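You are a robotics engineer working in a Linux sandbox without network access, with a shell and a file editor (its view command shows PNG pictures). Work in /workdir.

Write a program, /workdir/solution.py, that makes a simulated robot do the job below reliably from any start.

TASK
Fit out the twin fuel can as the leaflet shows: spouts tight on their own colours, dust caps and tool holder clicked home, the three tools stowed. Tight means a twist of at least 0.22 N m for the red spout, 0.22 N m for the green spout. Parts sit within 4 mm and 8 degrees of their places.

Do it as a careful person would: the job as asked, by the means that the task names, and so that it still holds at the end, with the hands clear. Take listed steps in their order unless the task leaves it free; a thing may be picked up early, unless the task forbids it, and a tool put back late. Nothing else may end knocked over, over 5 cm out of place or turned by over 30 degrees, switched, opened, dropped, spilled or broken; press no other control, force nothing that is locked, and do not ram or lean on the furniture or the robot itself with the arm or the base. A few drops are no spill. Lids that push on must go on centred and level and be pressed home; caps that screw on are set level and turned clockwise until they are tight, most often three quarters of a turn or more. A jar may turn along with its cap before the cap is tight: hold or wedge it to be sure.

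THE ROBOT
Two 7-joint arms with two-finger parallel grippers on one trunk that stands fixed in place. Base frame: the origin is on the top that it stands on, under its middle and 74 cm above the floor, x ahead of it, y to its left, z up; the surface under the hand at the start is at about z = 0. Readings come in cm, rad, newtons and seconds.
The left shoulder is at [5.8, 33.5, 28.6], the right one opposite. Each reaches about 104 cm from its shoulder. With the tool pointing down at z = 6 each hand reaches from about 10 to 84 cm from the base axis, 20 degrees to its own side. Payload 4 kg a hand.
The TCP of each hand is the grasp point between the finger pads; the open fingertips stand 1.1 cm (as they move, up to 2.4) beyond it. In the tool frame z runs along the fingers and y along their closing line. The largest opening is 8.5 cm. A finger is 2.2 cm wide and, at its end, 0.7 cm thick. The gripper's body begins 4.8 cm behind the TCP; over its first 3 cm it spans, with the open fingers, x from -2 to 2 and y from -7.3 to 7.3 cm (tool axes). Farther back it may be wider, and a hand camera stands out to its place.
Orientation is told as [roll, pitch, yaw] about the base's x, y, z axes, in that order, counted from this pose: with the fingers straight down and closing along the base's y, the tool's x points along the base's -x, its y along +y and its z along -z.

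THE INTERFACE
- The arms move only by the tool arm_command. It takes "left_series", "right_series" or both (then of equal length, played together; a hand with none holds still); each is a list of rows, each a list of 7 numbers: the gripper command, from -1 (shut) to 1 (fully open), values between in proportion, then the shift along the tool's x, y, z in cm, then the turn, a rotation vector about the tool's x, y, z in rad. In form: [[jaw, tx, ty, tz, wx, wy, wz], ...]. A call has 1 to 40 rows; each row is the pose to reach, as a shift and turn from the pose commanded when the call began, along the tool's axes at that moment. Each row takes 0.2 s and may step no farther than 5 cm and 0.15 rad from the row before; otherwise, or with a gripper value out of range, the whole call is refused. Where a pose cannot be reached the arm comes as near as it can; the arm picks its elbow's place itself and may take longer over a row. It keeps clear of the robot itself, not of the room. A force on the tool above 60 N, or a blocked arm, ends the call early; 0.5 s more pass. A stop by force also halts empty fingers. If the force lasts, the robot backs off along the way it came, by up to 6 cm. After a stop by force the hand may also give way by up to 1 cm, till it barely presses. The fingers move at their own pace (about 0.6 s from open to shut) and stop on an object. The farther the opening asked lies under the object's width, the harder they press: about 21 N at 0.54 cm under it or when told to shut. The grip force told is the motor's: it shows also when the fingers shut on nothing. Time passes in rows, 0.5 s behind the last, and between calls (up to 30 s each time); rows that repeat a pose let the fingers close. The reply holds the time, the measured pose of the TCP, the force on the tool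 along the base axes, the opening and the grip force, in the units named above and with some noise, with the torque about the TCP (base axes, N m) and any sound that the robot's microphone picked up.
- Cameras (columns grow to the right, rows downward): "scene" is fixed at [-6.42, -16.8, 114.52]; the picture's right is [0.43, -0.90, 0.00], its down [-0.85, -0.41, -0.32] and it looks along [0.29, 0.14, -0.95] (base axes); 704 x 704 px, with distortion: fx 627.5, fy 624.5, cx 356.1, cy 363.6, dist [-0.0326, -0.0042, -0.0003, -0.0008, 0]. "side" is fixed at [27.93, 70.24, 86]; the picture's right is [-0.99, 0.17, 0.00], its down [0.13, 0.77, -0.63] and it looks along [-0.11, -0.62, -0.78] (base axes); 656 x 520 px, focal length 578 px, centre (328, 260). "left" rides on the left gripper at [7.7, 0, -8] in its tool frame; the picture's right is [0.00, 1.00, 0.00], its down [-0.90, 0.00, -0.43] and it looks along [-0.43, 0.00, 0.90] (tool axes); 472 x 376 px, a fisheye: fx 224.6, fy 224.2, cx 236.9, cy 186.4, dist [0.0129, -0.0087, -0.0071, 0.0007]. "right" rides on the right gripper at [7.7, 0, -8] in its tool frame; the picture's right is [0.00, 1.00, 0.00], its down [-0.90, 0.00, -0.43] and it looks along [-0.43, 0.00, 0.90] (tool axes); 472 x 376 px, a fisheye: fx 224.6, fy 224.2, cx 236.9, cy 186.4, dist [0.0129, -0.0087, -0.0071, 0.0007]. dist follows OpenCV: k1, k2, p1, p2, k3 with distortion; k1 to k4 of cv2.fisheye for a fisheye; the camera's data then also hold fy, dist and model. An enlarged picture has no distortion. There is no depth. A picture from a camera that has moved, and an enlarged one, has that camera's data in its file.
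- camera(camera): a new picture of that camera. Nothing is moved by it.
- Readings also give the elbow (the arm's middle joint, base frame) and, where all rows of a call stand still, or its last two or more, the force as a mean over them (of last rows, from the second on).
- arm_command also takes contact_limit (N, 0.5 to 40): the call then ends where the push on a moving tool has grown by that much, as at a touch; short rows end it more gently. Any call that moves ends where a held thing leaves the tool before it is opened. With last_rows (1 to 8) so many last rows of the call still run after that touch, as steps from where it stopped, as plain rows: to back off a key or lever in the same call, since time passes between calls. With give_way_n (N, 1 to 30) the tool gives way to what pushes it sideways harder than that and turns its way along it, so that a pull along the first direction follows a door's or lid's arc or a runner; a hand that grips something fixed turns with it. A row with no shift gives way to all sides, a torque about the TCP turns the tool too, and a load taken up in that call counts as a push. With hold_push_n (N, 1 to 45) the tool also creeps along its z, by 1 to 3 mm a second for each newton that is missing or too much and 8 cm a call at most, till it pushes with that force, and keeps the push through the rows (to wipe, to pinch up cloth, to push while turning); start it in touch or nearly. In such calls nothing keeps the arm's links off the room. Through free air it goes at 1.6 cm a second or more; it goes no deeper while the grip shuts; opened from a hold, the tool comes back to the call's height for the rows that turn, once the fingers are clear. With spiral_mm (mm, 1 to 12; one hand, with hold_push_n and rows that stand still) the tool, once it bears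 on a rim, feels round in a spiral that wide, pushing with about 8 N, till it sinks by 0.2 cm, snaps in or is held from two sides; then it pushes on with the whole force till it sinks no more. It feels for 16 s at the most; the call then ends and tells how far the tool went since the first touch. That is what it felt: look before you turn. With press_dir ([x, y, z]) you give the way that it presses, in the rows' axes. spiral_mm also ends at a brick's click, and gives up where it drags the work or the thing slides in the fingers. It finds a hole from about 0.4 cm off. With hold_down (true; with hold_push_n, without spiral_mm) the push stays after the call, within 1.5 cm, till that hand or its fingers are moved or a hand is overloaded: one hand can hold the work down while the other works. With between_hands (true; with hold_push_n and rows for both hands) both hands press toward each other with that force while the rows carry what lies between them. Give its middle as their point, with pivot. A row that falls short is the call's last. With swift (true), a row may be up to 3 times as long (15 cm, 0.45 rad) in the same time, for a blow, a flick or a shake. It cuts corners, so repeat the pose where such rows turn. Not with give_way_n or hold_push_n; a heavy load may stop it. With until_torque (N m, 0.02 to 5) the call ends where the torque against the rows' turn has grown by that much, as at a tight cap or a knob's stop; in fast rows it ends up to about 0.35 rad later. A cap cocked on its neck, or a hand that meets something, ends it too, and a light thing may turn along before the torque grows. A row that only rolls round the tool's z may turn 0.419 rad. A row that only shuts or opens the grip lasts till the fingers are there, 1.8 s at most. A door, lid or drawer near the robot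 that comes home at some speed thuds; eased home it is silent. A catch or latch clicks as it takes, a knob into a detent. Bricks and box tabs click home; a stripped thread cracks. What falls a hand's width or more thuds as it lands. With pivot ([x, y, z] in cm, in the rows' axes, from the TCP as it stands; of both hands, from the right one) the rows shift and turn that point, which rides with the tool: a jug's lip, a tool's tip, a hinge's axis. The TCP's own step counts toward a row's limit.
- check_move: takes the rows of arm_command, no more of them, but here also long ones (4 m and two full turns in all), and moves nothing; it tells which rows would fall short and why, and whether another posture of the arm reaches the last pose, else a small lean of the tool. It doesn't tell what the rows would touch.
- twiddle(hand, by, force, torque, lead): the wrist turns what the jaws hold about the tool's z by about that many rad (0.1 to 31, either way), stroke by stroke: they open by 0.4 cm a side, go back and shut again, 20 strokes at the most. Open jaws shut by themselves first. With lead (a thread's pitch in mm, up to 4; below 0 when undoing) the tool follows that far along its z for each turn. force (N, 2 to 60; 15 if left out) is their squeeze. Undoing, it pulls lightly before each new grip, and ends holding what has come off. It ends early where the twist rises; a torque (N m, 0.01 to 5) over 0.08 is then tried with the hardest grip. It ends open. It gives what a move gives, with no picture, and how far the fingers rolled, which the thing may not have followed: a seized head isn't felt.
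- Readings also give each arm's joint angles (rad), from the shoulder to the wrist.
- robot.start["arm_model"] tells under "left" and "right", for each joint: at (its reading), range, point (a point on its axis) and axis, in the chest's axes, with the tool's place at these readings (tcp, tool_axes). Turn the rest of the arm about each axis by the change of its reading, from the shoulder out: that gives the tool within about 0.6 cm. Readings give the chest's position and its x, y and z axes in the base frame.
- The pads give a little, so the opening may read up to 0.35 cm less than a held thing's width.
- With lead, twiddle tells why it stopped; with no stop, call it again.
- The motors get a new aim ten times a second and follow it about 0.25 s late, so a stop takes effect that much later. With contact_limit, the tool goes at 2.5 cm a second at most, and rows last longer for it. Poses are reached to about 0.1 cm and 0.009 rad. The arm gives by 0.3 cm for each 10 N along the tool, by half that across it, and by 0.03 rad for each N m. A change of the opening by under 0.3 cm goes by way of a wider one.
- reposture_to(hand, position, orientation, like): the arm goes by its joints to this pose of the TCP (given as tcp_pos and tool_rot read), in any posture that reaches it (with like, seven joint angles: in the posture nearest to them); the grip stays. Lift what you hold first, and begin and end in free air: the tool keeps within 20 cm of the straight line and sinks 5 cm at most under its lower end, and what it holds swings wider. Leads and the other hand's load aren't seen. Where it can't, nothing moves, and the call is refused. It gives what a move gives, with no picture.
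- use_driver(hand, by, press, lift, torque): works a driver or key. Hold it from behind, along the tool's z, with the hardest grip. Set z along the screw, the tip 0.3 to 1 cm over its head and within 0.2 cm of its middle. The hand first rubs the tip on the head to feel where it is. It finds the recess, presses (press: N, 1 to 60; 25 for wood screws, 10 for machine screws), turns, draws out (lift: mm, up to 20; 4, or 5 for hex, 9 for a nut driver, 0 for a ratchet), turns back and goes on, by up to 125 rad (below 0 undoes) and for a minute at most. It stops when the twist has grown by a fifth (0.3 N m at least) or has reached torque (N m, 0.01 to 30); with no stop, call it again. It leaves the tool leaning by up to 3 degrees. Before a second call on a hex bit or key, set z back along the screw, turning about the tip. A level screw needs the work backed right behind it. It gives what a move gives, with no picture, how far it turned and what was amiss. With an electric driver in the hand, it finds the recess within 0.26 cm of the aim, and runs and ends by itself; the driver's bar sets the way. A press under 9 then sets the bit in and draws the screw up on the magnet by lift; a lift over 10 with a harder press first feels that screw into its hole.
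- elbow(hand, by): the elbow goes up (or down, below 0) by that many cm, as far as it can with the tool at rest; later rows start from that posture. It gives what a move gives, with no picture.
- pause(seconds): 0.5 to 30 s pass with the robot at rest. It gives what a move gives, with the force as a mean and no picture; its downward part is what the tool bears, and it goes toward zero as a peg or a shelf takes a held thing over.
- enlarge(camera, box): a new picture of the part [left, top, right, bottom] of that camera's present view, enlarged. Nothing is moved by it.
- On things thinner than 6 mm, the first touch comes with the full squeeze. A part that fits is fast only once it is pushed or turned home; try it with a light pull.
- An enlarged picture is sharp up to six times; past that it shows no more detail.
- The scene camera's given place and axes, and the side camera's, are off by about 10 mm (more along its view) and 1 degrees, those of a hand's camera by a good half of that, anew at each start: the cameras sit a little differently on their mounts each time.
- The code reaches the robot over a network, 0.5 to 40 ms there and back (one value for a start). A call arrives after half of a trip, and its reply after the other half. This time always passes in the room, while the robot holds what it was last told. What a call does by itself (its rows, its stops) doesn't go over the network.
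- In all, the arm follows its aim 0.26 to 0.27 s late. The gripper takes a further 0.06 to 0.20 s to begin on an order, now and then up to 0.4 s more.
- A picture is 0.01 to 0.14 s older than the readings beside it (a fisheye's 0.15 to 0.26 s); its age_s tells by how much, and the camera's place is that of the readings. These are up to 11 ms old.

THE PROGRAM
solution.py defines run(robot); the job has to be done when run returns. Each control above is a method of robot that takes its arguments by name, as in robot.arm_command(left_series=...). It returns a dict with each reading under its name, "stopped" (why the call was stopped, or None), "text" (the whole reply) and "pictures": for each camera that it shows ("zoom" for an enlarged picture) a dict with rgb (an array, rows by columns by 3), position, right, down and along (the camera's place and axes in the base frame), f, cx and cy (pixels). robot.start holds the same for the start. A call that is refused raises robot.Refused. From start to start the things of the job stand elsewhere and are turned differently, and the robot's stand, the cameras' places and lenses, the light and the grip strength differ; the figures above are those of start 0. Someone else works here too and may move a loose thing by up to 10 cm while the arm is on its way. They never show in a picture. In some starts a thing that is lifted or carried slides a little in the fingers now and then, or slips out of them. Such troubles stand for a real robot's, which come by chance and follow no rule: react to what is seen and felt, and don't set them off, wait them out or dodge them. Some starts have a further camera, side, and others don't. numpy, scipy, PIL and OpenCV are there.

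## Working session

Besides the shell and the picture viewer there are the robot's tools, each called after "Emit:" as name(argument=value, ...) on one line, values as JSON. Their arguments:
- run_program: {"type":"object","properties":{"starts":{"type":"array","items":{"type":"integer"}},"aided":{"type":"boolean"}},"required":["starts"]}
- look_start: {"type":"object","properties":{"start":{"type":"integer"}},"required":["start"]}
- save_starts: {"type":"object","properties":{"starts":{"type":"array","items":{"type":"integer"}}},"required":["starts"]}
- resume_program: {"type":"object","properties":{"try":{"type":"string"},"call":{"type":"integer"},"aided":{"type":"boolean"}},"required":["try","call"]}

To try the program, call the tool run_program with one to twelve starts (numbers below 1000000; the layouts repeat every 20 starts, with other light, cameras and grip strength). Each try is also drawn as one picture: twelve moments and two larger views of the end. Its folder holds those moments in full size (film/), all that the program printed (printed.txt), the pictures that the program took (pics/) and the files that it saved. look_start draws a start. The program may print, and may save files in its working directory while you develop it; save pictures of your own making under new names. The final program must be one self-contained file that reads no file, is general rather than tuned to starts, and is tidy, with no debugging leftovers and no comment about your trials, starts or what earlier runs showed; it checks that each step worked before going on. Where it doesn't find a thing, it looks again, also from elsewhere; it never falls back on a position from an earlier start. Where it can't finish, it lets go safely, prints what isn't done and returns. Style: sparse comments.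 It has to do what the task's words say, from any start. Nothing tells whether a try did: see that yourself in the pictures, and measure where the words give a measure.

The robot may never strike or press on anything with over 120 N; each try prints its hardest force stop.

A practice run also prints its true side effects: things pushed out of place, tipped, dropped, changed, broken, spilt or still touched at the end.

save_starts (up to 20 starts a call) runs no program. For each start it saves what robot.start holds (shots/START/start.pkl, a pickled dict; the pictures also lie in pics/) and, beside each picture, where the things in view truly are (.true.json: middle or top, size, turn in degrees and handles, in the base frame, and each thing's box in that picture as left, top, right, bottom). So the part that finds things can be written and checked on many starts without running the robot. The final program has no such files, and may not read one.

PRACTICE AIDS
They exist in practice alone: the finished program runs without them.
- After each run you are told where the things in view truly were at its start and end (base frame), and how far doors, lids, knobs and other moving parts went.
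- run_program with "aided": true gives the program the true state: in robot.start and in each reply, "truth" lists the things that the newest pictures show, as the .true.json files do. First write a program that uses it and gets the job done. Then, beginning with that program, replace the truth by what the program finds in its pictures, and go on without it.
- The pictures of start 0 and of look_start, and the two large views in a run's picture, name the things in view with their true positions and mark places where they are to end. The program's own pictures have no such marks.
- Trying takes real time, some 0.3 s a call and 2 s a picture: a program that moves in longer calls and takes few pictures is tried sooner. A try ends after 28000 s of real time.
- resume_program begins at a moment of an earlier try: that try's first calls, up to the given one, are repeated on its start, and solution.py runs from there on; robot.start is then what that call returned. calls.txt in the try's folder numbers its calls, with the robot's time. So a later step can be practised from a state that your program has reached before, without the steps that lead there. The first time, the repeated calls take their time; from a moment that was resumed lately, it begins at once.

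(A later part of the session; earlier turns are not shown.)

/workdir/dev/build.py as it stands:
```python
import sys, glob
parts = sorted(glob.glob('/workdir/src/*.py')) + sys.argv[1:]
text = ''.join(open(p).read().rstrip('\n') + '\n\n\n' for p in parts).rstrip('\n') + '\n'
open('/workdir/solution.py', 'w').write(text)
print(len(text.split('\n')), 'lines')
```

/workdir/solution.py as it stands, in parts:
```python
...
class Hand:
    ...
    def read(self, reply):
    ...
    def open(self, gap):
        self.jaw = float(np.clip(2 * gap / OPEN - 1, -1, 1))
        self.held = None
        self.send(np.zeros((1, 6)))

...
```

```bash
cd /workdir && python dev/build.py && cp solution.py /tmp/final_039.py && rm -rf /tmp/src_039 && cp -r src /tmp/src_039 && wc -l solution.py && python -c "import ast;ast.parse(open('solution.py').read())" && ps aux | grep python | head
```

```text
2477 lines
2476 solution.py
agent    12252  0.0  0.0   4320  2680 ?        S    09:43   0:00 grep python
```

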